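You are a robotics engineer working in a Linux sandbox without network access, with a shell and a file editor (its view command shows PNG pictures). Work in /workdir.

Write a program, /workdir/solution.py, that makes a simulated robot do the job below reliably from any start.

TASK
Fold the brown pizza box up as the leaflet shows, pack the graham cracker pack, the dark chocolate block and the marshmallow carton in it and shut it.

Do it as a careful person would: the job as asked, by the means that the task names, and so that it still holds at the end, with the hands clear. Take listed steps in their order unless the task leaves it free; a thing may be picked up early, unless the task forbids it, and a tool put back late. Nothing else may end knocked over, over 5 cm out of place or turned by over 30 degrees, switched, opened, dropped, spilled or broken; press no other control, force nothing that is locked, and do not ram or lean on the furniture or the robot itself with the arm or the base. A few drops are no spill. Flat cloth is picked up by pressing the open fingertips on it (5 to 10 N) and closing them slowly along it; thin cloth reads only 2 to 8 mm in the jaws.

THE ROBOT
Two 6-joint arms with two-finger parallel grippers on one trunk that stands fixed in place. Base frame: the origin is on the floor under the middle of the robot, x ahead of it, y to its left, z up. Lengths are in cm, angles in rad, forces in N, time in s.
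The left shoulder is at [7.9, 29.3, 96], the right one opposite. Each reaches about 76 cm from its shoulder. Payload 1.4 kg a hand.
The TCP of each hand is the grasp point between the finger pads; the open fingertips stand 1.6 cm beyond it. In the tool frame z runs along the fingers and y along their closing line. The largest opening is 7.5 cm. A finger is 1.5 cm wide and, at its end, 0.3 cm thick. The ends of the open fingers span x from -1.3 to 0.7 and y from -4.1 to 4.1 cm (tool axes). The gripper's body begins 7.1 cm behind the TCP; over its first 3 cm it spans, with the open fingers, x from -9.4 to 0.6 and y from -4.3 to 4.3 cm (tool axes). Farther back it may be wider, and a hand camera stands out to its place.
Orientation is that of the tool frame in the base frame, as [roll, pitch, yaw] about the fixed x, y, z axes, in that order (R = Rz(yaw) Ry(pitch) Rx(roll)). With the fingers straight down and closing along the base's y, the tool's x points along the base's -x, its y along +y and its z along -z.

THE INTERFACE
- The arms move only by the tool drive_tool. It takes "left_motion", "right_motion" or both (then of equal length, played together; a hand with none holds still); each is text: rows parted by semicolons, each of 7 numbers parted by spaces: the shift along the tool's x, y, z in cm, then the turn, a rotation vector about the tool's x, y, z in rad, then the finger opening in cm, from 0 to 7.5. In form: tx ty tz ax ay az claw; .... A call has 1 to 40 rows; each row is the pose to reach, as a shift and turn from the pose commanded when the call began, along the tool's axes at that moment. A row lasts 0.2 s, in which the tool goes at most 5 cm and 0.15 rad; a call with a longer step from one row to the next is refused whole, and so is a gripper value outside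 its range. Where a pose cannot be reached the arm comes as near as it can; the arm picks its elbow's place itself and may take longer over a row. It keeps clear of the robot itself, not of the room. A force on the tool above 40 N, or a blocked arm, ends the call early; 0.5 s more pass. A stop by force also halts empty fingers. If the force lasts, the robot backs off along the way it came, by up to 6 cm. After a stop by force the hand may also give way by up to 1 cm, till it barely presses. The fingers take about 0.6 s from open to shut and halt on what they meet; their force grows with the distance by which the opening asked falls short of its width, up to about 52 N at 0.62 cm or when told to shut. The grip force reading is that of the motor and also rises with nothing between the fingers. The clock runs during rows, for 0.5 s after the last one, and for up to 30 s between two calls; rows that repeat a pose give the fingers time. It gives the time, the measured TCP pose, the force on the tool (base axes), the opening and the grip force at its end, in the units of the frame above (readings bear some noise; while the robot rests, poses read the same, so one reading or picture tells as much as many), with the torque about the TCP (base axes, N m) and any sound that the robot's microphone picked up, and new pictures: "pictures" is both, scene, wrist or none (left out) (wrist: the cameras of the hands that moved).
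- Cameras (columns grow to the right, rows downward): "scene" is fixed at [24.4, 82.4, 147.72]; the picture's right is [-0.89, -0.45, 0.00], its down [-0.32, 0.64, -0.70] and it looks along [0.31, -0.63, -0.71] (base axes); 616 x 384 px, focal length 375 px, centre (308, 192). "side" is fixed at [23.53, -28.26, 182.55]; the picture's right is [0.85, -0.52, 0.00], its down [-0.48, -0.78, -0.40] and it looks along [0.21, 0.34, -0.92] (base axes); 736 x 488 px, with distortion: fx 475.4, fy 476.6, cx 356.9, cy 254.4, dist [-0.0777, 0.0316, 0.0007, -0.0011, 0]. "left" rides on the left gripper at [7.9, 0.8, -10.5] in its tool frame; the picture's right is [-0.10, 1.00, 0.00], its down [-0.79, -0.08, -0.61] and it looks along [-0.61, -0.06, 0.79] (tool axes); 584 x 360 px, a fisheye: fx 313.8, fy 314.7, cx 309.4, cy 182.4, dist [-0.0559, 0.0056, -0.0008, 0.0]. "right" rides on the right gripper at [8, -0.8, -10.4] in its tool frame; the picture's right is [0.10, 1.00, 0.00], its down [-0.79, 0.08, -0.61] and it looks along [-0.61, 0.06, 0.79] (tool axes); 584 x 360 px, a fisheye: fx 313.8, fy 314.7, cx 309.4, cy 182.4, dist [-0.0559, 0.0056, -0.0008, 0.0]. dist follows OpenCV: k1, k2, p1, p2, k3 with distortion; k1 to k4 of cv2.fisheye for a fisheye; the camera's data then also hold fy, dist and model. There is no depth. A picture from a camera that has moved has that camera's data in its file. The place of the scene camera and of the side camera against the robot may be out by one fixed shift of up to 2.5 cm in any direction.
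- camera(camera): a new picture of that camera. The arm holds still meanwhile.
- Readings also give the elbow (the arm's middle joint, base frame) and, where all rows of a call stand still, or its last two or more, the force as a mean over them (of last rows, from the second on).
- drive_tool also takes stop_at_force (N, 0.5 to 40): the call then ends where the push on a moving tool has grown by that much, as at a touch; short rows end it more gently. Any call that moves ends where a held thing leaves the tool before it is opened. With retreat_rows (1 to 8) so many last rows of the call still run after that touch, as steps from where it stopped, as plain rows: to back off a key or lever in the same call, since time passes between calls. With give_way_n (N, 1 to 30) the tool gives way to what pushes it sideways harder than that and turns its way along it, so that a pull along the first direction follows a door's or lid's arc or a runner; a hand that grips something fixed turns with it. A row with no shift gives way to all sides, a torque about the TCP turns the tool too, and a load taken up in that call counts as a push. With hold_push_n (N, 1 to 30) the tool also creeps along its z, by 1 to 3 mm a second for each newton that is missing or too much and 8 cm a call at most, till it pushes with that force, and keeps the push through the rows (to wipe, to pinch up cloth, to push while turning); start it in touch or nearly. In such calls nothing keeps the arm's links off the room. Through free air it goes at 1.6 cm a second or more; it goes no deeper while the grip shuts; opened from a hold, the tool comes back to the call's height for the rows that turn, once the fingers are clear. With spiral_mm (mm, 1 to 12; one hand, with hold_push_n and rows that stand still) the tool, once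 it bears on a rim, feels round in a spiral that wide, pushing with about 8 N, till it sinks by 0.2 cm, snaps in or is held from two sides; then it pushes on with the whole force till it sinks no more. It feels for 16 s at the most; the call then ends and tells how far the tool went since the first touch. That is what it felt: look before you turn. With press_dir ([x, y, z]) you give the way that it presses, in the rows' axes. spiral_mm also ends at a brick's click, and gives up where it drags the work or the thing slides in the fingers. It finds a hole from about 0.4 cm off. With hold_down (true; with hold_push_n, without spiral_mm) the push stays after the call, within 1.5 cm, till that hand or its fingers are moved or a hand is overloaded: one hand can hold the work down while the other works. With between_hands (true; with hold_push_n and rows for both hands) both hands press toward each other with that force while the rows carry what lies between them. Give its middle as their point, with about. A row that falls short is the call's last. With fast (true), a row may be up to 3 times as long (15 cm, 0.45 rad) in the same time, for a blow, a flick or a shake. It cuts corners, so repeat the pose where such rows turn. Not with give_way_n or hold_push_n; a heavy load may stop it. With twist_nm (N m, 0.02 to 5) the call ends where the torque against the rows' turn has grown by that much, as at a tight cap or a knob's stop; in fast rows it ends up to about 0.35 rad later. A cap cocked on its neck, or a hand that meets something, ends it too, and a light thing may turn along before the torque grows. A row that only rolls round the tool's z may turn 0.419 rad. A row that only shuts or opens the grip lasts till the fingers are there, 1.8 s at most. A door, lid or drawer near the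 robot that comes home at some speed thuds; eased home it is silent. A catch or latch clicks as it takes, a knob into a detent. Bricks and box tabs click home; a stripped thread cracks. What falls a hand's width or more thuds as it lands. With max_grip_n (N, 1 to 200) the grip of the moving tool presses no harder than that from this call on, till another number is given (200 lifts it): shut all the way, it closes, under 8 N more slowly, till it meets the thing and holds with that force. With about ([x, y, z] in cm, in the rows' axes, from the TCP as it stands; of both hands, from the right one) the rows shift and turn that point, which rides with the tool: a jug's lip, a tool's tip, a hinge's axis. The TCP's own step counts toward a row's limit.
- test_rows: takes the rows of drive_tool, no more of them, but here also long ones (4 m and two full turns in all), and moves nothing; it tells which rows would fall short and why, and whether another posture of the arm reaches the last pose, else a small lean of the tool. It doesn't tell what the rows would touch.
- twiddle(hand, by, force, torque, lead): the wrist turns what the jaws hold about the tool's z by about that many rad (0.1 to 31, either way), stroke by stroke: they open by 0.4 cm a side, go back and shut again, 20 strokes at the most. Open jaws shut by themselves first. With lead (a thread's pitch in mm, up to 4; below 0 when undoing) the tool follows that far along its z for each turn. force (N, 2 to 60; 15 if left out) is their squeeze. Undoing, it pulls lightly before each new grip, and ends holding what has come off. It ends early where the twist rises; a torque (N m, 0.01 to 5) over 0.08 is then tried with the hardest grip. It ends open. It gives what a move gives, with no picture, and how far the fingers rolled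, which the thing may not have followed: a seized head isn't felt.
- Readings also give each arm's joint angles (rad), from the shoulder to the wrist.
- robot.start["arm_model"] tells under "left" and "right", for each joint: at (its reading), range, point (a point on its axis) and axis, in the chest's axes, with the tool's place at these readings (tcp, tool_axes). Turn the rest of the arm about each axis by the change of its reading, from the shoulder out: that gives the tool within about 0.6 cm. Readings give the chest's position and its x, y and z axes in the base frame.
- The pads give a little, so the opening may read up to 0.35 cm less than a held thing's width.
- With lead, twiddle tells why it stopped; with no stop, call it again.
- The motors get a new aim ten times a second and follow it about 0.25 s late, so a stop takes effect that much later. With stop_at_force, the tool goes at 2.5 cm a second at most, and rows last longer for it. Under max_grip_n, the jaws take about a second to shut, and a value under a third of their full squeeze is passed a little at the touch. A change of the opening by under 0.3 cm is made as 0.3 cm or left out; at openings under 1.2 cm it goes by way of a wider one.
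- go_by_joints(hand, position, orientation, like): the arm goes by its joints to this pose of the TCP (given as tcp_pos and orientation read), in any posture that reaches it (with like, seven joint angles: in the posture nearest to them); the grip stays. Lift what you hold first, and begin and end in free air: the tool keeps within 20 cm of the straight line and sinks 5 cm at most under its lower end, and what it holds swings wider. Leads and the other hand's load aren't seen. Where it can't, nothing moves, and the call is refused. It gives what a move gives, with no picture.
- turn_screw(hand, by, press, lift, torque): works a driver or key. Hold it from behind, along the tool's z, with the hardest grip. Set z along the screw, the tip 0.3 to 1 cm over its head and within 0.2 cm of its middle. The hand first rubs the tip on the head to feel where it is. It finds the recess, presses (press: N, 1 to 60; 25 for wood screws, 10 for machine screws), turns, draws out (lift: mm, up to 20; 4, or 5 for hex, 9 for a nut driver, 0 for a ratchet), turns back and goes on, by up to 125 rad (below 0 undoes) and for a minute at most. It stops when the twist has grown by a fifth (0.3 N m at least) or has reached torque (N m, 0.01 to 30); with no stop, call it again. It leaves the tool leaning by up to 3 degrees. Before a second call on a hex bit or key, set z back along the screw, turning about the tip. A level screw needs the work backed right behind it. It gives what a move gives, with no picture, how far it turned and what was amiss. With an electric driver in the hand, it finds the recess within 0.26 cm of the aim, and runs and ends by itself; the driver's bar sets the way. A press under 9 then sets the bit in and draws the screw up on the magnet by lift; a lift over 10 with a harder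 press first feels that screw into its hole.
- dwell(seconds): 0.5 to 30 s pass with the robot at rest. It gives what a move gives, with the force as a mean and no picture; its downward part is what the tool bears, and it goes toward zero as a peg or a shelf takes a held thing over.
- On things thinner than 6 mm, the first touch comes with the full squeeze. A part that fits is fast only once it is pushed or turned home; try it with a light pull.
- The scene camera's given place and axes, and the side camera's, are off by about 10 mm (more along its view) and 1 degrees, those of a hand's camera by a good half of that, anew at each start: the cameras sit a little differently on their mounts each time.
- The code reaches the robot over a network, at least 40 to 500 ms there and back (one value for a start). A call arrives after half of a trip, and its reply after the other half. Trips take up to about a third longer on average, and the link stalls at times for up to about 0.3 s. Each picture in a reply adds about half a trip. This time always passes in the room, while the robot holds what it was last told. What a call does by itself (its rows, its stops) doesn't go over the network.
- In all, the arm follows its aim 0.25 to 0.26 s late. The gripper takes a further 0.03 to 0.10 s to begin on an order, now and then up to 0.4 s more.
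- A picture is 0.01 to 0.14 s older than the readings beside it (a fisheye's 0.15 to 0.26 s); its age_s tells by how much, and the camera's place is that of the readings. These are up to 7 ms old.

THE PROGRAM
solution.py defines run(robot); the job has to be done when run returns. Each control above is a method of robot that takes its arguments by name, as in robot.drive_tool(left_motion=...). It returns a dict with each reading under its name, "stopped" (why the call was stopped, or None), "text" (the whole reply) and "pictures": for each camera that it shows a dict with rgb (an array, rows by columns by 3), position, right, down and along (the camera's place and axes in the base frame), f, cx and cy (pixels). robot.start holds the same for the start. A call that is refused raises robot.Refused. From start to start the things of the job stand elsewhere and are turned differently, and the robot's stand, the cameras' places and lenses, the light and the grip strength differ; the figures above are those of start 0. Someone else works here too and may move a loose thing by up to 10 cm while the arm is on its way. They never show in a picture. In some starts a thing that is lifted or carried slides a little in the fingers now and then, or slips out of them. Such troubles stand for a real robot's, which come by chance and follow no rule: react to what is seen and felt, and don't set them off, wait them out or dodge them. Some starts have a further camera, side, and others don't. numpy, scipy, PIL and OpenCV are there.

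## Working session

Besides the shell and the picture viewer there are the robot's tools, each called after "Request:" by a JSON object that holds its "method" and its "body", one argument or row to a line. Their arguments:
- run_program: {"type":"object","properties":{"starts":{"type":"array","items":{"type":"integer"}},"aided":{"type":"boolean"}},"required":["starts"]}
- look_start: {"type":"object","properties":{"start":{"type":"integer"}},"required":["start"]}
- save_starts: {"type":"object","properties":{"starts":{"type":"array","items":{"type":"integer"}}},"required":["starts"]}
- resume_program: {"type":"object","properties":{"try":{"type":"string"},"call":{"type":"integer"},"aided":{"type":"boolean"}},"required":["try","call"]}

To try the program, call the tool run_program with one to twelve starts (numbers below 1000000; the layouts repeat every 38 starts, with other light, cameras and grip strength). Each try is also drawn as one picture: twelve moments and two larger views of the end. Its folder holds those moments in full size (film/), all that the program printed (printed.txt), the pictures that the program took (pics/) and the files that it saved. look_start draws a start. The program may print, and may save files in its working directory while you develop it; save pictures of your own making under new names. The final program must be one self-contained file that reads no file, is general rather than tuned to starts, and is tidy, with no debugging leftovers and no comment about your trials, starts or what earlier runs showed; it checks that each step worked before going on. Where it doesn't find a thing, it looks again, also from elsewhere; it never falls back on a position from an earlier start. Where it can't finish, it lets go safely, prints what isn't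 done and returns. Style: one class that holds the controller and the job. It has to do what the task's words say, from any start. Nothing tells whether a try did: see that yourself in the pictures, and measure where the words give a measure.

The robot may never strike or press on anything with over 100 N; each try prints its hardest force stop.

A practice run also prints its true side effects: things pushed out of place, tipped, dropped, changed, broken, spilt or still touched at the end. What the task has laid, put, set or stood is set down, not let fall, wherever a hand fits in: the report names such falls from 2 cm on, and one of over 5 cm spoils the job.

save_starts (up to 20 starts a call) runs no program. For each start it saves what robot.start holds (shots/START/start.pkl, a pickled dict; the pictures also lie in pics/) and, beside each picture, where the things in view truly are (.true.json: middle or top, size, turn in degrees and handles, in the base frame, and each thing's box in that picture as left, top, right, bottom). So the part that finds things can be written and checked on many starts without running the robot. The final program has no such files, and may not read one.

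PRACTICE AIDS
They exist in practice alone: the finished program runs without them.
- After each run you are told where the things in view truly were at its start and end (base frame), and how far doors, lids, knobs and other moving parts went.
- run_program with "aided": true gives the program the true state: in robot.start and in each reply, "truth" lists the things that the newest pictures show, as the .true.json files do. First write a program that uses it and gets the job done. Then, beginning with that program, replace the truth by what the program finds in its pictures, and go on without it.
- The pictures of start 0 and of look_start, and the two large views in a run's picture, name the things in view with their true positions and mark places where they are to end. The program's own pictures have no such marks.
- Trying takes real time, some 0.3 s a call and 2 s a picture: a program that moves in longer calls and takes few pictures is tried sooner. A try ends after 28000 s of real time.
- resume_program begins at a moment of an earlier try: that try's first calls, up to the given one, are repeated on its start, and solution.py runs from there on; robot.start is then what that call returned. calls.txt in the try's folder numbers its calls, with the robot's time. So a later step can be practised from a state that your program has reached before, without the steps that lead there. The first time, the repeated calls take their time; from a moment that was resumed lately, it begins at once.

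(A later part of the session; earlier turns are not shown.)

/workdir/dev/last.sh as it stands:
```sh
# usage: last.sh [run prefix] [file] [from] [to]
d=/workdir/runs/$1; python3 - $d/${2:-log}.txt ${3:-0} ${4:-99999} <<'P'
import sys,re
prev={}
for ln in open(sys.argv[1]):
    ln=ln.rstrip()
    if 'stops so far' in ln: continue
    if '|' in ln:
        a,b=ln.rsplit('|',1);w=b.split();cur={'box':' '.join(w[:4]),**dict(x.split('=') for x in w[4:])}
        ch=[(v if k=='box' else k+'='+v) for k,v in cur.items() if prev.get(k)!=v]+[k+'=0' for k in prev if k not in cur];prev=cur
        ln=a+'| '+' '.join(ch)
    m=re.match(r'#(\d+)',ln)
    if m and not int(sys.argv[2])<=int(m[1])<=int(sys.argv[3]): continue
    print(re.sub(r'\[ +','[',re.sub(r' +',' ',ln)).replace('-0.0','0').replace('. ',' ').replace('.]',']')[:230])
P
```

```bash
cd /workdir; bash dev/last.sh 081_start5 moves 690 745 | cut -c1-200; ls runs/081_start5 | head -20; cat runs/081_start5/printed.txt | head -20
```

```text
#690 r carry [-2.9 -29.9 0.5] at [-2.9 -29.7 0.6] F 0 0 1 g3.78 | 
#691 r carry [-2.9 -29.9 7.5] at [-3.3 -29.8 7 ] F -3 -1 -2 g3.78 | 
#692 r swing [0 -3.7 7.8] at [-0.2 -3.5 7.8] F -8 -10 -2 g3.78 | 
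#693 r carry [0 -3.9 0.7] at [-0.1 -3.9 0.9] F -1 -1 0 g3.78 | 
#694 r carry [0 -3.9 0.8] at [-0 -3.8 1 ] F -3 -2 0 g4.58 | 
#695 r carry [0 -3.9 9.8] at [-0.2 -3.9 9.3] F 0 0 -2 g4.58 | 
#697 located dcb[-0.2 -3.8 1.1] t0 e[0.4 0.3 0.1] bw-5 l+5 lf-6 [141, 41]
#697 carry mc c0 r t=2040/3381
#699 r glance 41 [0 0 0] e[0.4 0.3 0.1] bw-5 l+5 lf-6
#700 r carry [-3.7 -38.7 1.1] at [-3.5 -38.6 1.4] F 3 -1 -2 g6.36 | 
#701 r carry [-3.7 -38.7 1.1] at [-3.7 -38.6 1.2] F 0 -1 0 g0.00 | 
#701 TROUBLE the marshmallow carton is not in the fingers as it should be ['carry:1642', 'check_grip:1656'] | 
#703 r release at [-3.8 -38.5 1.2] F 1 0 0 g2.50 | 
#704 r withdraw [-3.8 -38.5 9.2] at [-3.9 -38.5 9 ] F 1 0 -3 g2.50 | 
#712 sought mc [48.2 -40.2 3.3] [47.5, -40.6, 75.3] -171.0 0
#712 located dcb[-0.4 -3.8 1.1] t0 mc OUT[-3.4 -48.1 1.3] t0 e[0.6 0.3 0.1] bw-5 l+5 lf-6 [139, 41, 0, 60, 0, 25, 43]
#712 carry mc c0 r t=2086/3450
#714 r glance 41 [0 0 0] e[0.6 0.3 0.1] bw-5 l+5 lf-6
#715 r carry [-3.3 -48.5 1.1] at [-3.2 -48.4 1.5] F -4 0 2 g6.40 | 
#716 r carry [-3.3 -48.5 1.1] at [-3.3 -48.4 1.3] F -1 0 0 g3.74 | 
#717 r carry [-3.3 -48.5 8.1] at [-3.7 -48.2 7.6] F 4 -1 -2 g3.74 | 
#718 r swing [0 1.6 8.4] at [-0.3 1.7 8.5] F 0 -1 1 g3.74 | 
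#719 r carry [0 -0.7 1.3] at [-0 -0.1 1.5] F 0 2 1 g3.74 | 43.4 7.4 y9 t0
#720 r carry [0 -0.7 1.4] at [-0.1 -0.3 1.3] F 0 0 0 g4.54 | 43.5 7.1 y9 t0
#721 r carry [0 -0.7 10.4] at [-0.2 -0.8 9.7] F -2 0 -2 g4.54 | 
#723 located dcb[-0.2 -4.6 1.1] t0 mc[-0 0.2 1.6] t0 e[0.5 0.3 0.4] bw-5 l+5 lf-6 [81, 37, 52]
#723 carry gcp c0 r t=2117/3512
#725 r glance 30 [0 0 0] e[0.5 0.3 0.4] bw-5 l+5 lf-6
#726 r carry [11 -31.7 0.7] at [11 -31.6 1.1] F 2 0 1 g7.50 | lf=66
#727 r carry [11 -31.7 0.7] at [10.8 -31.5 0.7] F -3 0 -1 g5.27 | 
#728 r carry [11 -31.7 7.7] at [10.7 -31.6 7.1] F -5 -1 -2 g5.27 | 
#729 r swing [0 4.6 8 ] at [-0.3 4.4 7.8] F -3 -3 -1 g5.27 | 38.6 11.8 y37 t0 bw=25 l=11
#730 r carry [0 4.8 0.9] at [1 5.6 4.4] F 0 0 8 g5.27 | 39.2 12.5 y37 t0
#731 r carry [0 4.8 1 ] at [0.7 5.5 3.2] F 0 0 4 g6.05 | 
#732 r carry [0 4.8 10 ] at [-0 4.7 9.6] F -2 -3 -1 g6.05 | 
#739 sought mc [39 12.4 0.7] [39.2, 12.6, 75.6] -142.0 0
#739 located dcb[-1.5 1.9 1.1] t0 gcp[0.5 5.5 1.4] t13 mc OUT[-4.1 5.7 1.3] t0 e[4.8 -5.1 -27.6] wt+3 bw-5 l+6 lf-6 dcb[-4.5 5.5]0 mc[-5 4.9]0 gcp[-4.4 6.1]2 [-180, 24, -10, 0, -174, 0, 19, 29]
#739 carry mc c0 l t=2161/3590
#741 l glance 23 [0 0 0] e[4.8 -5.1 -27.6] wt+3 bw-5 l+6 lf-6 dcb[-4.5 5.5]0 mc[-4.4 5.5]0 gcp[-4.4 6.1]2
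#742 l carry [-3.4 6.2 1.1] at [-2.9 5.2 3.1] F -2 0 9 g6.36 | 39.3 12.7 y38 t0
#743 l carry [-3.4 6.2 1.1] at [-2.4 4.8 3.1] F -2 0 8 g2.16 | 
#743 TROUBLE the marshmallow carton is not in the fingers as it should be ['carry:1642', 'check_grip:1656'] | 
#745 l release at [-2 4.5 3.1] F 1 -1 -1 g4.68 | 
calls.txt
film
film.png
log.txt
moves.txt
pics
printed.txt
solution.py
state110.pkl
state126.pkl
state158.pkl
state177.pkl
state195.pkl
state228.pkl
state258.pkl
state288.pkl
state306.pkl
state324.pkl
state348.pkl
state372.pkl
Starting this step afresh, as the left fingers have missed the card.
Starting this step afresh, as the box is not where it was.
Starting this step afresh, as the marshmallow carton is not in the fingers as it should be.
Starting this step afresh, as the marshmallow carton is not in the fingers as it should be.
Starting this step afresh, as the right arm stopped: stopped in row 3 (right hand): the held thing left the tool; the commanded pose is now the measured one.
Starting this step afresh, as the left arm stopped: stopped in row 4 (left hand): the held thing left the tool; the commanded pose is now the measured one.
Starting this step afresh, as the marshmallow carton is not in the fingers as it should be.
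Starting this step afresh, as the marshmallow carton is not in the fingers as it should be.
Starting this step afresh, as the marshmallow carton is not in the fingers as it should be.
Starting this step afresh, as the marshmallow carton is not in the fingers as it should be.
Giving up, as the marshmallow carton does not get into the box. Not done: checking what is packed, shutting the lid.
```

```bash
cd /workdir; for s in 32 22 36; do echo == $s; bash dev/last.sh 081_start$s log | cut -c1-170 | grep -v "seen\|>> heard" ; done
```

```text
== 32
#44 survey e[0.5 -0.1 0.7] z73.95 [140, 111, 70, 126, 93, 95, 104, 176] [161, 105, 141, 155, 129, 128, 97, 166, 196, 260, 129, 120, 38, 47, 52, 46, 44, 30] | 31.4 16.7 y-
#44 carry gcp c1 r t=94/93
#56 sought gcp [39.6 -33.8 3.1] [39.7, -33.2, 75.1] 180.0 0
#56 carry mc c0 r t=115/117
#68 sought mc [48.3 -24.8 0 ] [47.4, -24.4, 75.3] 1.0 0
#68 slide b [40 8 -0] left t=138/142
#83 start_flap ns c0 l t=175/183
#102 raise_flap ns c6 r t=223/255
#134 slide b [36 8 0] left t=312/433
#152 start_flap fs c6 l t=352/484
#172 slide b [36 11 -0.1] left t=410/569
#190 raise_flap fs c39 r t=465/629
#223 crease ns c0 l t=572/762
#252 start_flap iw c1 l t=643/856
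#271 fold_ear nfe c2 r t=697/927
#295 slide b [36 14 0] left t=755/1022
#313 slide b [38 8 0.2] left t=800/1072
#331 fold_ear ffe c4 r t=841/1121
#357 roll_front fw c2 r t=910/1222
#387 lock_front iw c1 r t=973/1291
#420 fold_ear nbe c3 l t=1046/1379
#443 slide b [38 5 0.2] left t=1104/1463
#461 fold_ear fbe c7 l t=1150/1527
#484 start_flap lf c0 l t=1212/1661
#503 raise_lid bw c5 l t=1255/1748
#536 slide b [42 -1 0.3] left t=1346/2016
#554 twist nW c6 l t=1396/2098
#580 slide b [42 2 0.5] left t=1487/2320
#598 twist fW c1 l t=1530/2384
#624 twist lf c2 l t=1615/2578
#650 carry dcb c0 r t=1678/2712
#655 >> stopped in row 4 (right hand): the held thing left the tool; the commanded pose is now the measured one
#655 TROUBLE the right arm stopped: stopped in row 4 (right hand): the held thing left the tool; the commanded pose is now the measured one ['carry:1645', 'move:675', 'dr
#667 sought dcb [35.5 -21.6 1.4] [35.0, -21.0, 74.8] -100.0 0
#667 located dcb OUT[-15.5 -18.1 0.8] t0 e[0.5 -0.2 -0.2] [166, -25, 94, -23, 32, 41]
#667 carry dcb c1 r t=1721/2759
#678 located dcb[-0.2 -3.8 1.1] t0 e[0.4 -0.1 0.0] [150, 41]
#678 carry mc c0 r t=1749/2807
#689 located mc[0.1 0.2 1.6] t0 dcb[-0.1 -4.4 1.1] t0 e[0.4 0 0.1] [152, 36, 31]
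#689 carry gcp c0 r t=1779/2858
#700 located mc[0.2 -0.4 1.6] t0 dcb[-0.2 -4.4 1.1] t0 gcp[-0.3 5.3 1.4] t0 e[0.3 0 0.1] [138, 24, 24, 29]
#700 shut_lid l c2 l t=1810/2912
#741 END t=1933/3208 22 | 
== 22
#0 NO SIDE CAMERA
#38 survey e[0.1 0 -1.3] dcb[-0.3 -0.9]-0 z74.25 [90, 155, 105, 196, 142, 160, 149, 108] [167, 91, 134, 240, 110, 42, 49, 39] | 37.7 25.7 y-26 t0
#38 carry mc c0 r t=84/80
#49 sought mc [42.1 -29.6 0 ] [43.0, -30.5, 75.3] 1.0 0
#49 carry gcp c0 r t=110/110
#60 sought gcp [38 -20.8 0 ] [38.7, -21.4, 75.1] -179.0 0
#60 carry dcb c0 r t=137/137
#71 sought dcb [44 -37.6 0 ] [44.6, -36.6, 74.8] -179.0 0
#71 start_flap ns c0 l t=166/167
#88 slide b [38 8 -0.5] left t=210/242
#103 raise_flap ns c7 l t=269/326
#133 start_flap fs c5 r t=357/504
#150 start_flap fs c5 r t=401/556
#167 slide b [40 11 0] left t=446/600
#186 start_flap fs c3 l t=505/651
#204 slide b [42 14 0] left t=561/729
#221 slide b [40 8 -0.1] left t=628/799
#238 raise_flap fs c7 r t=687/862
#270 crease ns c0 l t=788/1031
#299 crease fs c0 l t=880/1151
#327 start_flap iw c0 r t=965/1254
#344 fold_ear nfe c2 r t=1012/1301
#367 fold_ear ffe c2 r t=1076/1371
#390 roll_front fw c0 r t=1138/1447
#419 lock_front iw c1 r t=1202/1548
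#454 fold_ear nbe c3 l t=1290/1746
#476 fold_ear fbe c3 l t=1348/1876
#498 start_flap lf c0 l t=1410/2010
#516 raise_lid bw c5 l t=1460/2098
#548 slide b [44 2 0.3] left t=1549/2351
#565 twist nW c3 l t=1608/2427
#590 twist nW c1 l t=1701/2650
#615 slide b [44 8 0.6] left t=1798/2871
#634 twist fW c1 l t=1856/2963
#659 twist lf c4 l t=1943/3210
#684 carry dcb c1 r t=2008/3381
#689 >> stopped in row 4 (right hand): the held thing left the tool; the commanded pose is now the measured one
#689 TROUBLE the right arm stopped: stopped in row 4 (right hand): the held thing left the tool; the commanded pose is now the measured one ['carry:1645', 'move:675', 'dr
#700 sought dcb [43.7 -37.8 -0 ] [44.0, -36.4, 74.8] -179.0 0
#700 located dcb OUT[-25.9 -37 0.8] t0 e[0 -0.3 -1.5] dcb[-0.3 -1.1]-1 [178, -25, 100, -21, 23]
#700 carry dcb c0 r t=2055/3449
#711 located dcb[-0.5 -3.9 1.1] t0 e[-0.1 -0.3 -1.2] [157, 43]
#711 carry mc c0 r t=2084/3495
#722 located dcb[-0.5 -4.9 1.1] t0 mc[-0.1 0.1 1.6] t0 e[-0.2 -0.2 -1.1] [158, 43, 46]
#722 carry gcp c0 r t=2118/3555
#733 located gcp[-0.3 5.3 1.4] t0 dcb[-0.5 -4.6 1.1] t0 mc[-0.1 -0.2 1.6] t0 e[-0.1 -0.3 -0.8] [142, 20, 25, 14]
#733 shut_lid l c6 l t=2151/3606
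#771 END t=2272/3847 22 | 
== 36
#0 NO SIDE CAMERA
#59 survey e[-0.9 -0.8 0.4] dcb[-0.1 -0.8]-2 z74.97 [116, 138, 162, 116, 134, 207, 144, 103] [113, 120, 141, 119, 71, 211, 23, 51, 43] | 49.0 10.1 y21 t0
#59 slide mc [52 -28 0.9] right t=146/137
#65 >> stopped in row 10 (right hand): the force on the tool passed its limit at 50 N (the readings are from after the stop); the commanded pose is now the measured one
#65 TROUBLE the right arm stopped: stopped in row 10 (right hand): the force on the tool passed its limit at 50 N (the readings are from after the stop); the commanded po
#71 sought mc [68.9 -5.7 0.9] [69.8, -5.2, 75.3] -126.0 0
#71 carry mc c0 r t=170/157
#82 sought mc [53.1 -26.8 0 ] [54.1, -26.7, 75.3] -180.0 0
#82 start_flap ns c0 l t=199/186
#100 slide b [42 5 0.4] left t=246/265
#115 raise_flap ns c6 l t=296/339
#145 start_flap fs c2 l t=384/508
#163 start_flap fs c5 l t=432/563
#181 start_flap fs c3 l t=477/612
#199 slide b [40 8 -0.1] left t=527/673
#216 raise_flap fs c6 r t=572/721
#247 crease ns c0 l t=670/849
#275 crease fs c0 l t=748/970
#303 start_flap iw c0 r t=823/1087
#320 fold_ear nfe c3 r t=867/1144
#343 fold_ear ffe c2 r t=930/1239
#366 roll_front fw c1 r t=996/1313
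#395 lock_front iw c1 r t=1058/1381
#430 slide b [42 8 0] left t=1141/1517
#447 fold_ear nbe c3 l t=1185/1573
#469 fold_ear fbe c3 l t=1240/1692
#491 start_flap lf c0 l t=1297/1826
#509 raise_lid bw c5 l t=1341/1914
#541 twist nW c6 l t=1424/2155
#566 slide b [46 5 0.6] left t=1508/2392
#583 twist fW c1 l t=1551/2456
#608 twist fW c1 l t=1634/2656
#633 twist lf c1 l t=1717/2868
#658 carry dcb c0 r t=1779/3034
#669 located dcb[-0.1 -3.7 1.1] t0 e[-0.8 -0.8 0.1] nbe+5 wt+3 l+3 [132, 47]
#669 carry mc c0 r t=1810/3093
#680 located dcb[-0.2 -4.2 1.1] t0 mc[-0 0.5 1.6] t0 e[-0.8 -0.8 0.1] nbe+5 wt+3 [93, 44, 48]
#680 carry gcp c0 r t=1845/3160
#691 located gcp[-0.2 5.3 1.4] t0 dcb[-0.2 -4.2 1.1] t0 mc[0.1 0.4 1.6] t0 e[-0.9 -0.7 0.4] nbe+5 wt+3 l+4 [147, 18, 28, 13]
#691 shut_lid l c4 l t=1873/3224
#728 END t=1988/3508 22 | 
```

```bash
cd /workdir; for s in 29 31 4 17; do echo == $s; bash dev/last.sh 081_start$s moves | grep -A22 "crease ns c" | grep -v "glance\|hold_down" | cut -c1-130 | head -17; bash dev/last.sh 081_start$s log | grep -A1 "crease " | grep seen | cut -c1-150; done
```

```text
== 29
#212 crease ns c0 l t=641/838
#220 l crease [-8.3 0 4.4] at [-7.8 0.1 4.2] F -5 2 1 g3.50 | ns=104
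#221 l shove [-8.3 0 4.4] at [-7.6 0 4.2] F 0 1 -1 g1.57 | ns=106
#222 l shove [-7.2 0 4.2] at [-6.6 0.1 4.1] F -2 1 -1 g1.60 | ns=119
#223 l shove [-6.4 0 3.8] at [-5.4 0.1 3.7] F -2 2 1 g1.60 | ns=133
#224 l shove [-5.6 0 3.2] at [-5.2 0.1 3.5] F -3 1 4 g1.62 | ns=137 nfe=-3 nbe=-3
#225 l shove [-5 0 2.4] at [-5.1 0.1 3.3] F -5 2 10 g1.62 | ns=140 nfe=-6 nbe=-7
#226 l shove [-4.5 0 1.5] at [-6.5 -0 2 ] F -4 1 15 g1.65 | ns=142 nfe=-11 nbe=-12
#228 l crease [-8.3 0 4.4] at [-8.7 0 4.4] F 2 0 0 g1.57 | 36.7 12.0 y-17 t0 ns=96 nfe=-1 nbe=-1
#229 l crease [-8.3 0 10.4] at [-8.5 -0.1 10.1] F 1 -1 -2 g2.98 | ns=84
#230 r withdraw [0.2 -17.8 9 ] at [-0 -17.9 8.8] F 2 0 -2 g0.00 | 
#239 seen e[-0.4 -0.8 0] | 
#239 start_flap iw c2 l t=717/944
#243 l start_flap [-2 -15.2 1.4] at [-1.9 -15.2 1.6] F -4 6 2 g6.38 | 
#244 l start_flap [-2 -15.2 -0 ] at [-1.8 -15.3 0.3] F 0 1 1 g6.38 | 
#245 l start_flap at [-1.3 -18.6 0.4] F 0 2 31 g6.38 L9/0.09 | 
#246 l start_flap at [-1.4 -18.1 0.3] F -1 0 32 g5.45 L9/0.09 | 36.6 11.8 y-17 t0
#239 seen e[-0.4 -0.8 0] | 36.7 12.0 y-17 t0 ns=84 fw=0
== 31
#255 crease ns c1 l t=694/912
#263 l crease [-8.3 0 4.4] at [-8 0.4 4 ] F -11 3 1 g3.53 | 43.2 9.1 y22 t2 ns=105 wt=1 iw=1 bw=-2 l=-1
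#264 l shove [-8.3 0 4.4] at [-7.5 0.6 3.8] F 0 -2 -3 g1.61 | 43.6 9.3 y21 t1 bw=-1 wt=0 iw=0
#265 l shove [-7.2 0 4.2] at [-7.2 0.7 3.9] F 0 -4 -1 g1.61 | 43.8 9.3 y20 t1 ns=109 wt=1 iw=1 bw=-2
#266 l shove [-6.4 0 3.8] at [-6.5 0.8 3.5] F -8 1 0 g1.61 | 44.0 9.4 y20 t0 ns=116 wt=0 iw=0 bw=0
#267 l shove [-5.6 0 3.2] at [-5.9 0.8 3 ] F -4 1 2 g1.61 | ns=131 l=0
#268 l shove [-5 0 2.4] at [-5.7 0.8 2.9] F -10 2 7 g1.64 | ns=136 nfe=-1 nbe=-1
#269 l shove [-4.6 0 1.5] at [-5.6 0.8 2.8] F -10 4 14 g1.64 | ns=138 nfe=-4 nbe=-4
#270 l shove [-4.6 0 1.5] at [-5.5 0.7 2.8] F -6 1 14 g1.64 | ns=140 nfe=-7 nbe=-7
#271 l shove [-4.6 0 1.5] at [-5.5 0.7 2.8] F -2 -1 15 g1.64 | ns=141 nfe=-9 nbe=-9
#273 >> stopped in row 7 (left hand): the held thing left the tool; the commanded pose is now the measured one
#273 l crease [-8.3 0 4.4] at [-6.3 0.7 3.2] F 0 -2 0 g1.58 | 44.8 9.8 y21 t0 ns=106 nfe=-1 nbe=-1
#273 TROUBLE the left arm stopped: stopped in row 7 (left hand): the held thing left the tool; the commanded pose is now the measu
#275 l release at [-4.9 0.4 2.7] F 2 -1 0 g4.09 | 46.2 10.5 y23 t0 ns=85
#276 l withdraw [-4.9 0.4 10.9] at [-4.9 0.5 10.7] F 0 0 -1 g4.09 | 
#277 r release at [0.9 -17.3 0.8] F -2 0 1 g2.48 | 46.2 10.1 y23 t0
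#278 r withdraw [0.9 -17.3 8.5] at [0.4 -17.5 7.3] F 6 1 -1 g2.48 | 
== 4
#206 crease ns c0 l t=598/800
#214 l crease [-8.3 0 4.4] at [-7.8 -0.2 4.3] F -2 0 -1 g3.56 | ns=102
#215 l shove [-8.3 0 4.4] at [-7.5 -0.4 4.2] F 5 -3 -1 g1.58 | ns=107
#216 l shove [-7.2 0 4.2] at [-6.9 -0.1 4.1] F -8 3 2 g1.61 | ns=114
#217 l shove [-6.4 0 3.8] at [-5.9 -0.1 3.6] F -5 1 1 g1.61 | ns=129
#218 l shove [-5.6 0 3.2] at [-5.4 -0.1 3.3] F -3 0 6 g1.61 | ns=136 nfe=-2 nbe=-2
#219 l shove [-5 0 2.4] at [-5.3 -0.1 3.2] F -7 0 8 g1.64 | ns=139 nfe=-5 nbe=-5
#220 l shove [-4.5 0 1.5] at [-5.1 -0.1 3.1] F -2 -1 14 g1.64 | ns=142 nfe=-10 nbe=-10
#221 l shove [-4.5 0 1.5] at [-5.7 0.1 2.6] F 1 -3 14 g1.64 | ns=143 nfe=-14 nbe=-14
#222 l shove [-4.5 0 1.5] at [-5.7 0 2.5] F -3 -1 16 g1.64 | ns=144 nfe=-16 nbe=-16
#224 l crease [-8.3 0 4.4] at [-8.5 0.2 4.4] F -4 3 1 g1.58 | ns=96 nfe=-9 nbe=-9
#225 l crease [-8.3 0 10.4] at [-8.4 0.1 10.3] F -2 1 -1 g2.98 | ns=87
#226 r withdraw [0.3 -18 9 ] at [0.1 -18.1 8.6] F 2 2 -2 g0.00 | 
#235 seen e[0.2 -0.8 -0.2] dcb[0.5 -0.9]0 | 
#235 crease fs c0 l t=674/906
#235 seen e[0.2 -0.8 -0.2] dcb[0.5 -0.9]0 | ns=87 nfe=-9 nbe=-9
#264 seen e[0.6 -0.7 0.0] ffe+3 dcb[0.2 -0.9]0 | fs=86 ffe=-6 fbe=-6
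== 17
#290 crease ns c0 l t=777/1002
#299 l crease [-8.3 0 4.4] at [-7.8 -0.1 4.3] F -4 1 0 g3.55 | ns=104
#300 l shove [-8.3 0 4.4] at [-7.5 -0.1 4.3] F 5 -3 -2 g1.60 | ns=109
#301 l shove [-7.2 0 4.2] at [-6.8 -0 4.1] F -4 2 0 g1.64 | ns=117
#302 l shove [-6.4 0 3.8] at [-5.8 0 3.5] F -4 1 3 g1.64 | ns=132
#303 l shove [-5.6 0 3.2] at [-5.5 0 3.3] F -10 4 5 g1.64 | ns=137 nfe=-2 nbe=-2
#304 l shove [-5 0 2.4] at [-5.4 0.1 3.2] F -8 3 9 g1.68 | ns=139 nfe=-5 nbe=-5
#305 l shove [-4.6 0 1.5] at [-5.4 -0 3.1] F -5 2 14 g1.68 | ns=142 nfe=-10 nbe=-11
#306 l shove [-4.6 0 1.5] at [-5.4 0 2.8] F -3 1 16 g1.68 | ns=144 nfe=-15 nbe=-15
#307 l shove [-4.6 0 1.5] at [-5.5 -0 2.7] F -3 0 15 g1.68 | ns=145 nfe=-18 nbe=-18
#309 l crease [-8.3 0 4.4] at [-8.5 0.1 4.4] F 2 -2 0 g1.60 | ns=99 nfe=-12 nbe=-12
#310 l crease [-8.3 0 10.4] at [-8.3 0 10.4] F -2 1 -2 g3.00 | ns=88
#311 r withdraw [0.2 -17.9 9 ] at [-0.1 -18 8.6] F -3 -1 -1 g0.00 | 
#320 seen e[0 0.3 0.5] | 
#320 crease fs c0 l t=855/1110
#320 seen e[0 0.3 0.5] | ns=88 nfe=-12 nbe=-12
#350 seen e[0.2 0.2 0.7] | fs=86 ffe=-7 fbe=-7
```

```bash
cd /workdir; grep -h -A1 "held thing left the tool; the comm" runs/0[5-8]*/moves.txt | grep -v "TROUBLE\|^--" | cut -c1-150 | paste - - | sed 's/stopped in row/row/; s/the held thing left the tool; the commanded pose is now the measured one//' | cut -c1-200; grep -c "" runs/081*/moves.txt
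```

```text
#48   >> row 4 (right hand): 	#48 r carry [-33.  -28.3   8.1] at [-33.1 -28.3   7.9] F 1 0 0 g1.20  | 52.0 26.2 y34 t0 
#50 r release  at [-33.  -28.4   7.9] F 5 2 0 g2.50  | 52.0 26.2 y34 t0 	#230   >> row 4 (left hand): 
#230 l shove [-10.5   0.    4.1] at [-10.8   0.1   3.8] F 0 0 0 g1.56  | 41.6 13.9 y9 t0 ns=70 fs=83 ffe=-1 fbe=-1	#232 l release  at [-9.8  0.1  3.6] F -1 0 -1 g4.06  | 41.6 13.9 y9 t0 ns=65 fs=83 ff
#254   >> row 5 (left hand): 	#254 l shove [-10.7   0.    4.1] at [-10.5   0.1   4.1] F -1 0 0 g1.58  | 41.7 13.6 y9 t0 ns=78 fs=83 ffe=-1 fbe=-1
#256 l release  at [-9.7  0.1  3.7] F -2 0 0 g4.09  | 41.7 13.6 y9 t0 ns=65 fs=83 ffe=-1 fbe=-1	#278   >> row 5 (left hand): 
#278 l shove [-10.8   0.    4. ] at [-10.6  -0.1   4.3] F -1 0 0 g1.58  | 42.3 13.2 y9 t0 ns=71 fs=83 ffe=-1 fbe=-1	#280 l release  at [-9.6 -0.2  3.9] F 1 -1 0 g4.09  | 42.3 13.2 y10 t0 ns=65 fs=83 f
#302   >> row 5 (left hand): 	#302 l shove [-10.5   3.    4.1] at [-10.5   3.    3.9] F 0 0 1 g1.58  | 42.7 13.0 y9 t0 ns=71 fs=83 ffe=-1 fbe=-1
#304 l release  at [-9.6  2.9  3.7] F 0 0 1 g4.10  | 42.7 13.0 y9 t0 ns=65 fs=83 ffe=-1 fbe=-1	#326   >> row 5 (left hand): 
#326 l shove [-10.7   3.    4.1] at [-10.7   3.1   4.2] F -1 -1 0 g1.60  | 42.8 13.4 y9 t0 ns=72 fs=83 ffe=-1 fbe=-1	#328 l release  at [-9.7  3.   3.8] F -4 1 1 g4.10  | 42.8 13.4 y9 t0 ns=65 fs=83 f
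#689   >> row 4 (right hand): 	#689 r carry [-25.2 -36.8   7.5] at [-25.3 -36.7   7.2] F 2 0 -1 g1.56  | 43.3 7.7 y37 t0 ns=89 fs=89 nfe=90 ffe=90 nbe=87 fbe=88 fw=90 wt=81 iw=98 bw
#691 r release  at [-25.4 -36.6   7.2] F -1 0 0 g2.50  | 43.3 7.7 y37 t0 ns=89 fs=89 nfe=90 ffe=90 nbe=87 fbe=88 fw=90 wt=81 iw=98 bw=7 l=18 nW=85 fW=	#392   >> row 7 (right hand): 
#392 r lock_front [ 0.  -9.3  1. ] at [-0.2 -9.9  0.7] F 1 1 0 g3.05  | 36.0 11.9 y-17 t0 ns=88 fs=88 nfe=90 ffe=90 nbe=-1 fbe=-1 fw=89 wt=82 iw=78	#394 r release  at [-0.1 -8.   0.6] F 0 1 1 g5.58  |
#411   >> row 15 (right hand): 	#429   sought b [  6.3 -21.5  -1.6] None None None
#273   >> row 7 (left hand): 	#273 l crease [-8.3  0.   4.4] at [-6.3  0.7  3.2] F 0 -2 0 g1.58  | 44.8 9.8 y21 t0 ns=106 fs=83 nfe=-1 ffe=-1 nbe=-1 fbe=-1
#275 l release  at [-4.9  0.4  2.7] F 2 -1 0 g4.09  | 46.2 10.5 y23 t0 ns=85 fs=83 nfe=-1 ffe=-1 nbe=-1 fbe=-1	#537   >> row 22 (right hand): 
#537 r lock_front [ 0.  -8.8  0.8] at [-0.5 -9.8  0.6] F -1 0 -1 g4.93  | 42.8 8.7 y7 t0 ns=85 fs=84 nfe=86 ffe=84 nbe=-1 fw=56 wt=29 iw=82	#539 r release [-0.5 -9.8  0.8] at [-0.6 -9.9  0.6] F 2 2 0 
#655   >> row 4 (right hand): 	#655 r carry [-15.  -18.1   7.5] at [-15.1 -18.1   7.4] F -1 0 0 g2.44  | 41.4 1.5 y25 t0 ns=89 fs=90 nfe=90 ffe=90 nbe=87 fbe=87 fw=90 wt=82 iw=97 bw
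#657 r release  at [-15.1 -18.1   7.4] F 0 0 0 g3.37  | 41.4 1.5 y25 t0 ns=89 fs=90 nfe=90 ffe=90 nbe=87 fbe=87 fw=90 wt=82 iw=97 bw=20 l=10 nW=92 fW=	#759   >> row 3 (right hand): 
#759 r carry [-4.   8.4  8.1] at [-3.9  8.5  5.4] F 1 1 0 g1.89  | 39.3 12.7 y38 t0 ns=89 fs=89 nfe=90 ffe=90 nbe=87 fbe=88 fw=90 wt=81 iw=98 bw=25 l=	#761 r release  at [-4.   8.3  5.2] F -3 -5 -2 g2
#776   >> row 4 (left hand): 	#776 l carry [-5.2 10.5  8.1] at [-5.2 10.4  6.4] F 4 -1 0 g2.04  | 39.1 13.0 y38 t0 ns=89 fs=89 nfe=90 ffe=90 nbe=87 fbe=88 fw=90 wt=81 iw=98 bw=25 l
#778 l release  at [-5.3 10.4  6.4] F -1 0 0 g2.54  | 39.1 13.0 y38 t0 ns=89 fs=89 nfe=90 ffe=90 nbe=87 fbe=88 fw=90 wt=81 iw=98 bw=25 l=11 nW=88 fW=9	
runs/081_start17/moves.txt:474
runs/081_start22/moves.txt:495
runs/081_start29/moves.txt:238
runs/081_start31/moves.txt:371
runs/081_start32/moves.txt:444
runs/081_start36/moves.txt:454
runs/081_start4/moves.txt:425
runs/081_start5/moves.txt:518
```

```bash
cd /workdir; bash dev/last.sh 081_start29 moves | grep -A45 "lock_front iw c" | grep -v "glance\|hold_down" | cut -c1-150 | head -80
```

```text
#336 lock_front iw c1 r t=969/1285
#345 r lock_front [0 -16.5 7.3] at [-0.2 -16.6 7.1] F 1 -1 -2 g7.00 | fw=43
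#346 r shove [0 -7.9 9.2] at [-0.2 -8.9 8.2] F -1 -4 0 g7.00 | nfe=90 ffe=90 fw=90 wt=4 iw=12
#347 r shove [0 -5.6 8.2] at [-0.3 -7.2 7.2] F 0 -5 3 g6.97 | fs=83 nfe=116 ffe=112 fw=92 wt=34 iw=24
#348 r shove [0 -5.1 7.3] at [-0.3 -6.5 6.3] F -1 -4 8 g7.00 | ns=83 ffe=113 wt=60
#349 r shove [0 -5.1 6.4] at [-0.2 -6.3 6.4] F -4 -9 13 g7.00 | fs=84 ffe=114 fw=93 wt=61
#350 r lock_front [0 -5.4 5.2] at [-0.2 -6 6.4] F -3 -10 18 g4.88 | ns=84 fw=92 wt=63
#351 r lock_front [0 -6 4.1] at [-0.3 -5.9 6.4] F -3 -10 20 g4.00 L7/0.22 | 36.1 11.9 y-17 t0 fs=85 wt=64 iw=25
#352 r lock_front [0 -9.3 1 ] at [-0.4 -8.9 5.4] F -2 -10 23 g3.27 | ns=85 iw=27
#353 r lock_front [0 -9.3 1 ] at [-0.4 -8.9 6.3] F -2 -5 20 g2.90 | ns=86 fs=86 iw=28
#354 r lock_front [0 -9.3 1 ] at [-0.3 -8.2 6.2] F -1 -3 17 g0.00 | ns=88 fs=88 ffe=116 fw=91 wt=76 iw=17
#355 r lock_front [0 -9.3 1 ] at [-0.2 -8.2 6.1] F -1 -2 17 g0.00 | 
#356 r lock_front [0 -8.8 1 ] at [-0.3 -7.6 6.1] F -1 -2 18 g0.00 | 
#357 r lock_front [0 -8.8 1 ] at [-0.2 -7.5 6.1] F -1 -1 17 g0.00 | 
#358 r lock_front [0 -8.8 0.8] at [-0.3 -7.6 6.1] F -1 -3 29 g0.00 L8/0.14 | ns=89 fs=89 ffe=117 wt=80 iw=13
#359 r lock_front [0 -8.8 2.6] at [-0.2 -6.8 6.1] F -3 -3 9 g1.35 | ns=90 nfe=113 ffe=101 fw=90 wt=82 iw=14
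#360 r lock_front [0 -8.8 2.6] at [-0.3 -7.4 6 ] F -1 -2 10 g0.00 | nfe=112 ffe=100 fw=91 wt=81 iw=15
#361 r lock_front [0 -8.8 0.8] at [-0.3 -7.5 6 ] F -1 -2 29 g0.00 L8/0.14 | ns=91 nfe=111 wt=83 iw=17
#362 r lock_front [0 -8.8 2.6] at [-0.2 -6.7 6 ] F 0 0 11 g1.32 | nfe=109 ffe=98 fw=90 wt=84
#363 r lock_front [0 -8.8 2.6] at [-0.2 -7.2 5.8] F 0 0 10 g0.00 | ffe=99 fw=91
#364 r lock_front [0 -8.8 0.8] at [-0.3 -7 6 ] F 0 -3 27 g0.00 L8/0.15 | fs=90 nfe=107 ffe=98 iw=19
#365 r lock_front [0 -8.8 10 ] at [-0.3 -9 9.6] F -2 -1 -2 g4.03 | ns=84 fs=84 nfe=87 ffe=87 fw=52 wt=50 iw=13
#366 l withdraw [-2.8 3.1 9 ] at [-3 2.9 8.8] F 0 0 -1 g0.00 | 
#375 seen e[-0.3 -1.1 0.0] wt-10 iw+61 | 
#375 lock_front iw c1 r t=1074/1412
#384 r lock_front [0 -8.7 6.4] at [-0.1 -8.5 7 ] F -2 -2 2 g7.03 | fw=74 wt=66 iw=15
#385 r shove [0 -7.9 9.2] at [-0.2 -8.5 8.2] F 0 -1 -3 g7.03 | fw=68 wt=56 iw=14
#386 r shove [0 -5.6 8.2] at [-0.3 -6.5 7.4] F -2 -2 2 g7.03 | fs=83 nfe=88 ffe=88 fw=80 wt=63 iw=15
#387 r shove [0 -5.1 7.3] at [-0.1 -5.6 6.8] F -1 -1 2 g7.03 | fs=84 nfe=91 ffe=94 fw=86 wt=66 iw=18
#388 r shove [0 -5.1 6.4] at [-0.1 -5.2 6.2] F -1 0 3 g7.03 | ns=85 fs=85 nfe=95 ffe=98 fw=89 iw=24
#389 r lock_front [0 -5.4 5.2] at [0 -5.9 4.3] F 2 3 5 g5.00 | ns=90 fs=90 nfe=89 ffe=89 fw=86 wt=86 iw=42
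#390 r lock_front [0 -6 4.1] at [0 -6.7 2.8] F 1 2 5 g4.03 | nfe=90 ffe=90 fw=89 wt=97 iw=54
#391 r lock_front [0 -9.3 1 ] at [-0.1 -9.3 0.5] F -1 -1 1 g3.10 | 36.0 11.9 y-17 t0 iw=59
#392 >> stopped in row 7 (right hand): the held thing left the tool; the commanded pose is now the measured one
#392 r lock_front [0 -9.3 1 ] at [-0.2 -9.9 0.7] F 1 1 0 g3.05 | ns=88 fs=88 wt=82 iw=78
#392 TROUBLE the right arm stopped: stopped in row 7 (right hand): the held thing left the tool; the commanded pose is now the measured one ['lock_fro
#394 r release at [-0.1 -8 0.6] F 0 1 1 g5.58 | 36.0 11.8 y-17 t0 nfe=89 ffe=89 fw=87 wt=75 iw=59
#395 r withdraw [2.9 -5 8.6] at [2.1 -6.6 6.9] F 1 2 -4 g5.62 | 37.5 11.3 y-13 t12 ns=82 fs=82 nfe=88 ffe=88 nbe=-2 fw=83 wt=39 iw=62 bw=4 l=8
#396 l release at [1.9 4.2 2.2] F 1 0 10 g2.45 | 37.7 11.7 y-14 t11 fs=81 fw=81 wt=40 iw=60 l=7
#397 l withdraw [1.9 10.2 9.7] at [0.1 10.4 7.5] F -3 -2 -1 g2.48 | 38.3 12.4 y-15 t10 ffe=87 fw=80 l=5
#411 >> stopped in row 15 (right hand): the held thing left the tool; the commanded pose is now the measured one
#429 sought b [6.3 -21.5 -1.6] None None None
#429 seen e[-28.4 -4.4 -137.9] fs+49 fw-48 wt+43 iw+43 bw+5 lf+31 dcb[28 3]1 mc[28.2 3.5]-0 gcp[28.2 3.4]0 [-76, -35, -71, -35, -147, -64, -35, -145, 
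#431 r release at [13.7 20.9 21.4] F -2 0 -1 g7.50 | 
#432 r withdraw [19.7 20.9 29.4] at [19.7 20.8 29.4] F -3 1 -3 g7.50 | 
#433 END t=1219/1733 9 | 34.7 -17.2 y48 t21
```

```bash
cd /workdir; bash dev/last.sh 081_start36 moves 59 83 | cut -c1-170; sed -n 60,68p runs/081_start36/calls.txt | cut -c1-400; bash dev/last.sh 081_start5 log 480 680 | cut -c1-200
```

```text
#59 survey e[-0.9 -0.8 0.4] dcb[-0.1 -0.8]-2 z74.97 [116, 138, 162, 116, 134, 207, 144, 103] [113, 120, 141, 119, 71, 211, 23, 51, 43] | 49.0 10.1 y21 t0
#59 slide mc [52 -28 0.9] right t=146/137
#61 r glance 27 [0 0 0] e[-0.9 -0.8 0.4] dcb[-0.1 -0.8]-2
#62 r slide [14 -21.7 4.2] at [14 -21.7 4.5] F -7 -3 2 g1.50 | 
#63 r slide [14 -21.7 2.8] at [14 -21.8 3.4] F -10 -5 3 g1.50 | 
#64 r slide [14 -21.7 3.2] at [14 -21.8 3.6] F -3 -1 6 g1.50 L7/0.19 | 
#65 >> stopped in row 10 (right hand): the force on the tool passed its limit at 50 N (the readings are from after the stop); the commanded pose is now the measured one
#65 r slide [-14.8 -39 3.2] at [6.8 -26 1.1] F 3 0 0 g1.50 | 
#65 TROUBLE the right arm stopped: stopped in row 10 (right hand): the force on the tool passed its limit at 50 N (the readings are from after the stop); the commanded po
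#67 r release at [6.2 -26 0.7] F -2 0 1 g3.99 | 
#68 r withdraw [6.2 -26 9.1] at [6.1 -25.9 8.4] F -1 0 -2 g3.99 | 
#71 sought mc [68.9 -5.7 0.9] [69.8, -5.2, 75.3] -126.0 0
#71 carry mc c0 r t=170/157
#73 r glance 29 [0 0 0] e[-0.9 -0.8 0.4] dcb[-0.1 -0.8]-2
#74 r carry [14.4 -21.7 1.4] at [14.5 -21.8 2.1] F -1 0 2 g6.37 | 
#75 r carry [14.4 -21.7 1.4] at [14.6 -21.7 1.8] F 4 1 0 g3.85 | 
#76 r carry [14.4 -21.7 8.4] at [14.1 -21.6 7.5] F -6 -2 -1 g3.85 | 
#77 r swing [-8.1 -36.9 8.4] at [-8.5 -36.3 7.7] F -3 -2 -1 g3.85 | 
#78 r carry [-8.1 -36.9 1.3] at [-8.1 -36.8 1.5] F -1 0 2 g3.78 | 
#79 r carry [-8.1 -36.9 1.4] at [-8 -36.8 1.4] F -1 0 0 g4.58 | 
#80 r carry [-8.1 -36.9 10.4] at [-8.2 -36.8 9.9] F -1 1 -5 g4.58 | 
#82 sought mc [53.1 -26.8 0 ] [54.1, -26.7, 75.3] -180.0 0
#82 start_flap ns c0 l t=199/186
60 151.8 s drive_tool
61 152.0 s camera
62 153.3 s drive_tool
63 154.7 s drive_tool
64 157.0 s drive_tool
65 159.6 s drive_tool
66 160.8 s dwell
67 162.6 s drive_tool
68 164.4 s drive_tool
#484 seen e[0.4 0.4 0.5] wt+3 | 45.3 7.5 y1 t0 fbe=89
#484 start_flap lf c0 l t=1403/1975
#503 seen e[0.4 0.4 0.6] wt+3 | 45.3 7.8 y1 t0 lf=15
#503 raise_lid bw c5 l t=1454/2073
#536 seen e[0.4 0.2 0] wt+3 | 45.3 7.5 y2 t0 bw=39 l=13 lf=2
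#536 twist nW c28 l t=1550/2336
#562 seen e[0.4 0.3 0.0] wt+3 | 45.2 7.3 y2 t0 bw=32 l=11 nW=88 lf=-9
#562 slide b [46 8 0.6] left t=1646/2577
#580 seen e[0.1 0.1 -0.2] fs-3 wt+3 | 45.6 7.4 y34 t0
#580 twist fW c2 l t=1698/2643
#606 seen e[0.3 0.2 0.1] wt+3 bw-5 l+6 fW-50 | 45.4 6.8 y34 t0 fbe=88 bw=35 fW=90
#606 twist fW c2 l t=1790/2862
#615 TROUBLE the left fingers have missed the card ['twist:1598', 'pinch:682'] | 44.8 6.5 y34 t1
#629 seen e[0.4 0.3 0.2] l+4 | 43.7 5.4 y31 t0 bw=34
#629 slide b [44 8 0.2] left t=1853/2995
#647 seen e[0.4 0.4 0.1] bw-3 l+4 | 43.3 7.7 y9 t0
#647 twist lf c2 l t=1904/3074
#649 TROUBLE the box is not where it was ['twist:1595', 'take_wall:1329', 'hover:62'] | 
#660 seen e[0.3 0.3 0.2] | 
#660 twist lf c2 l t=1933/3123
```

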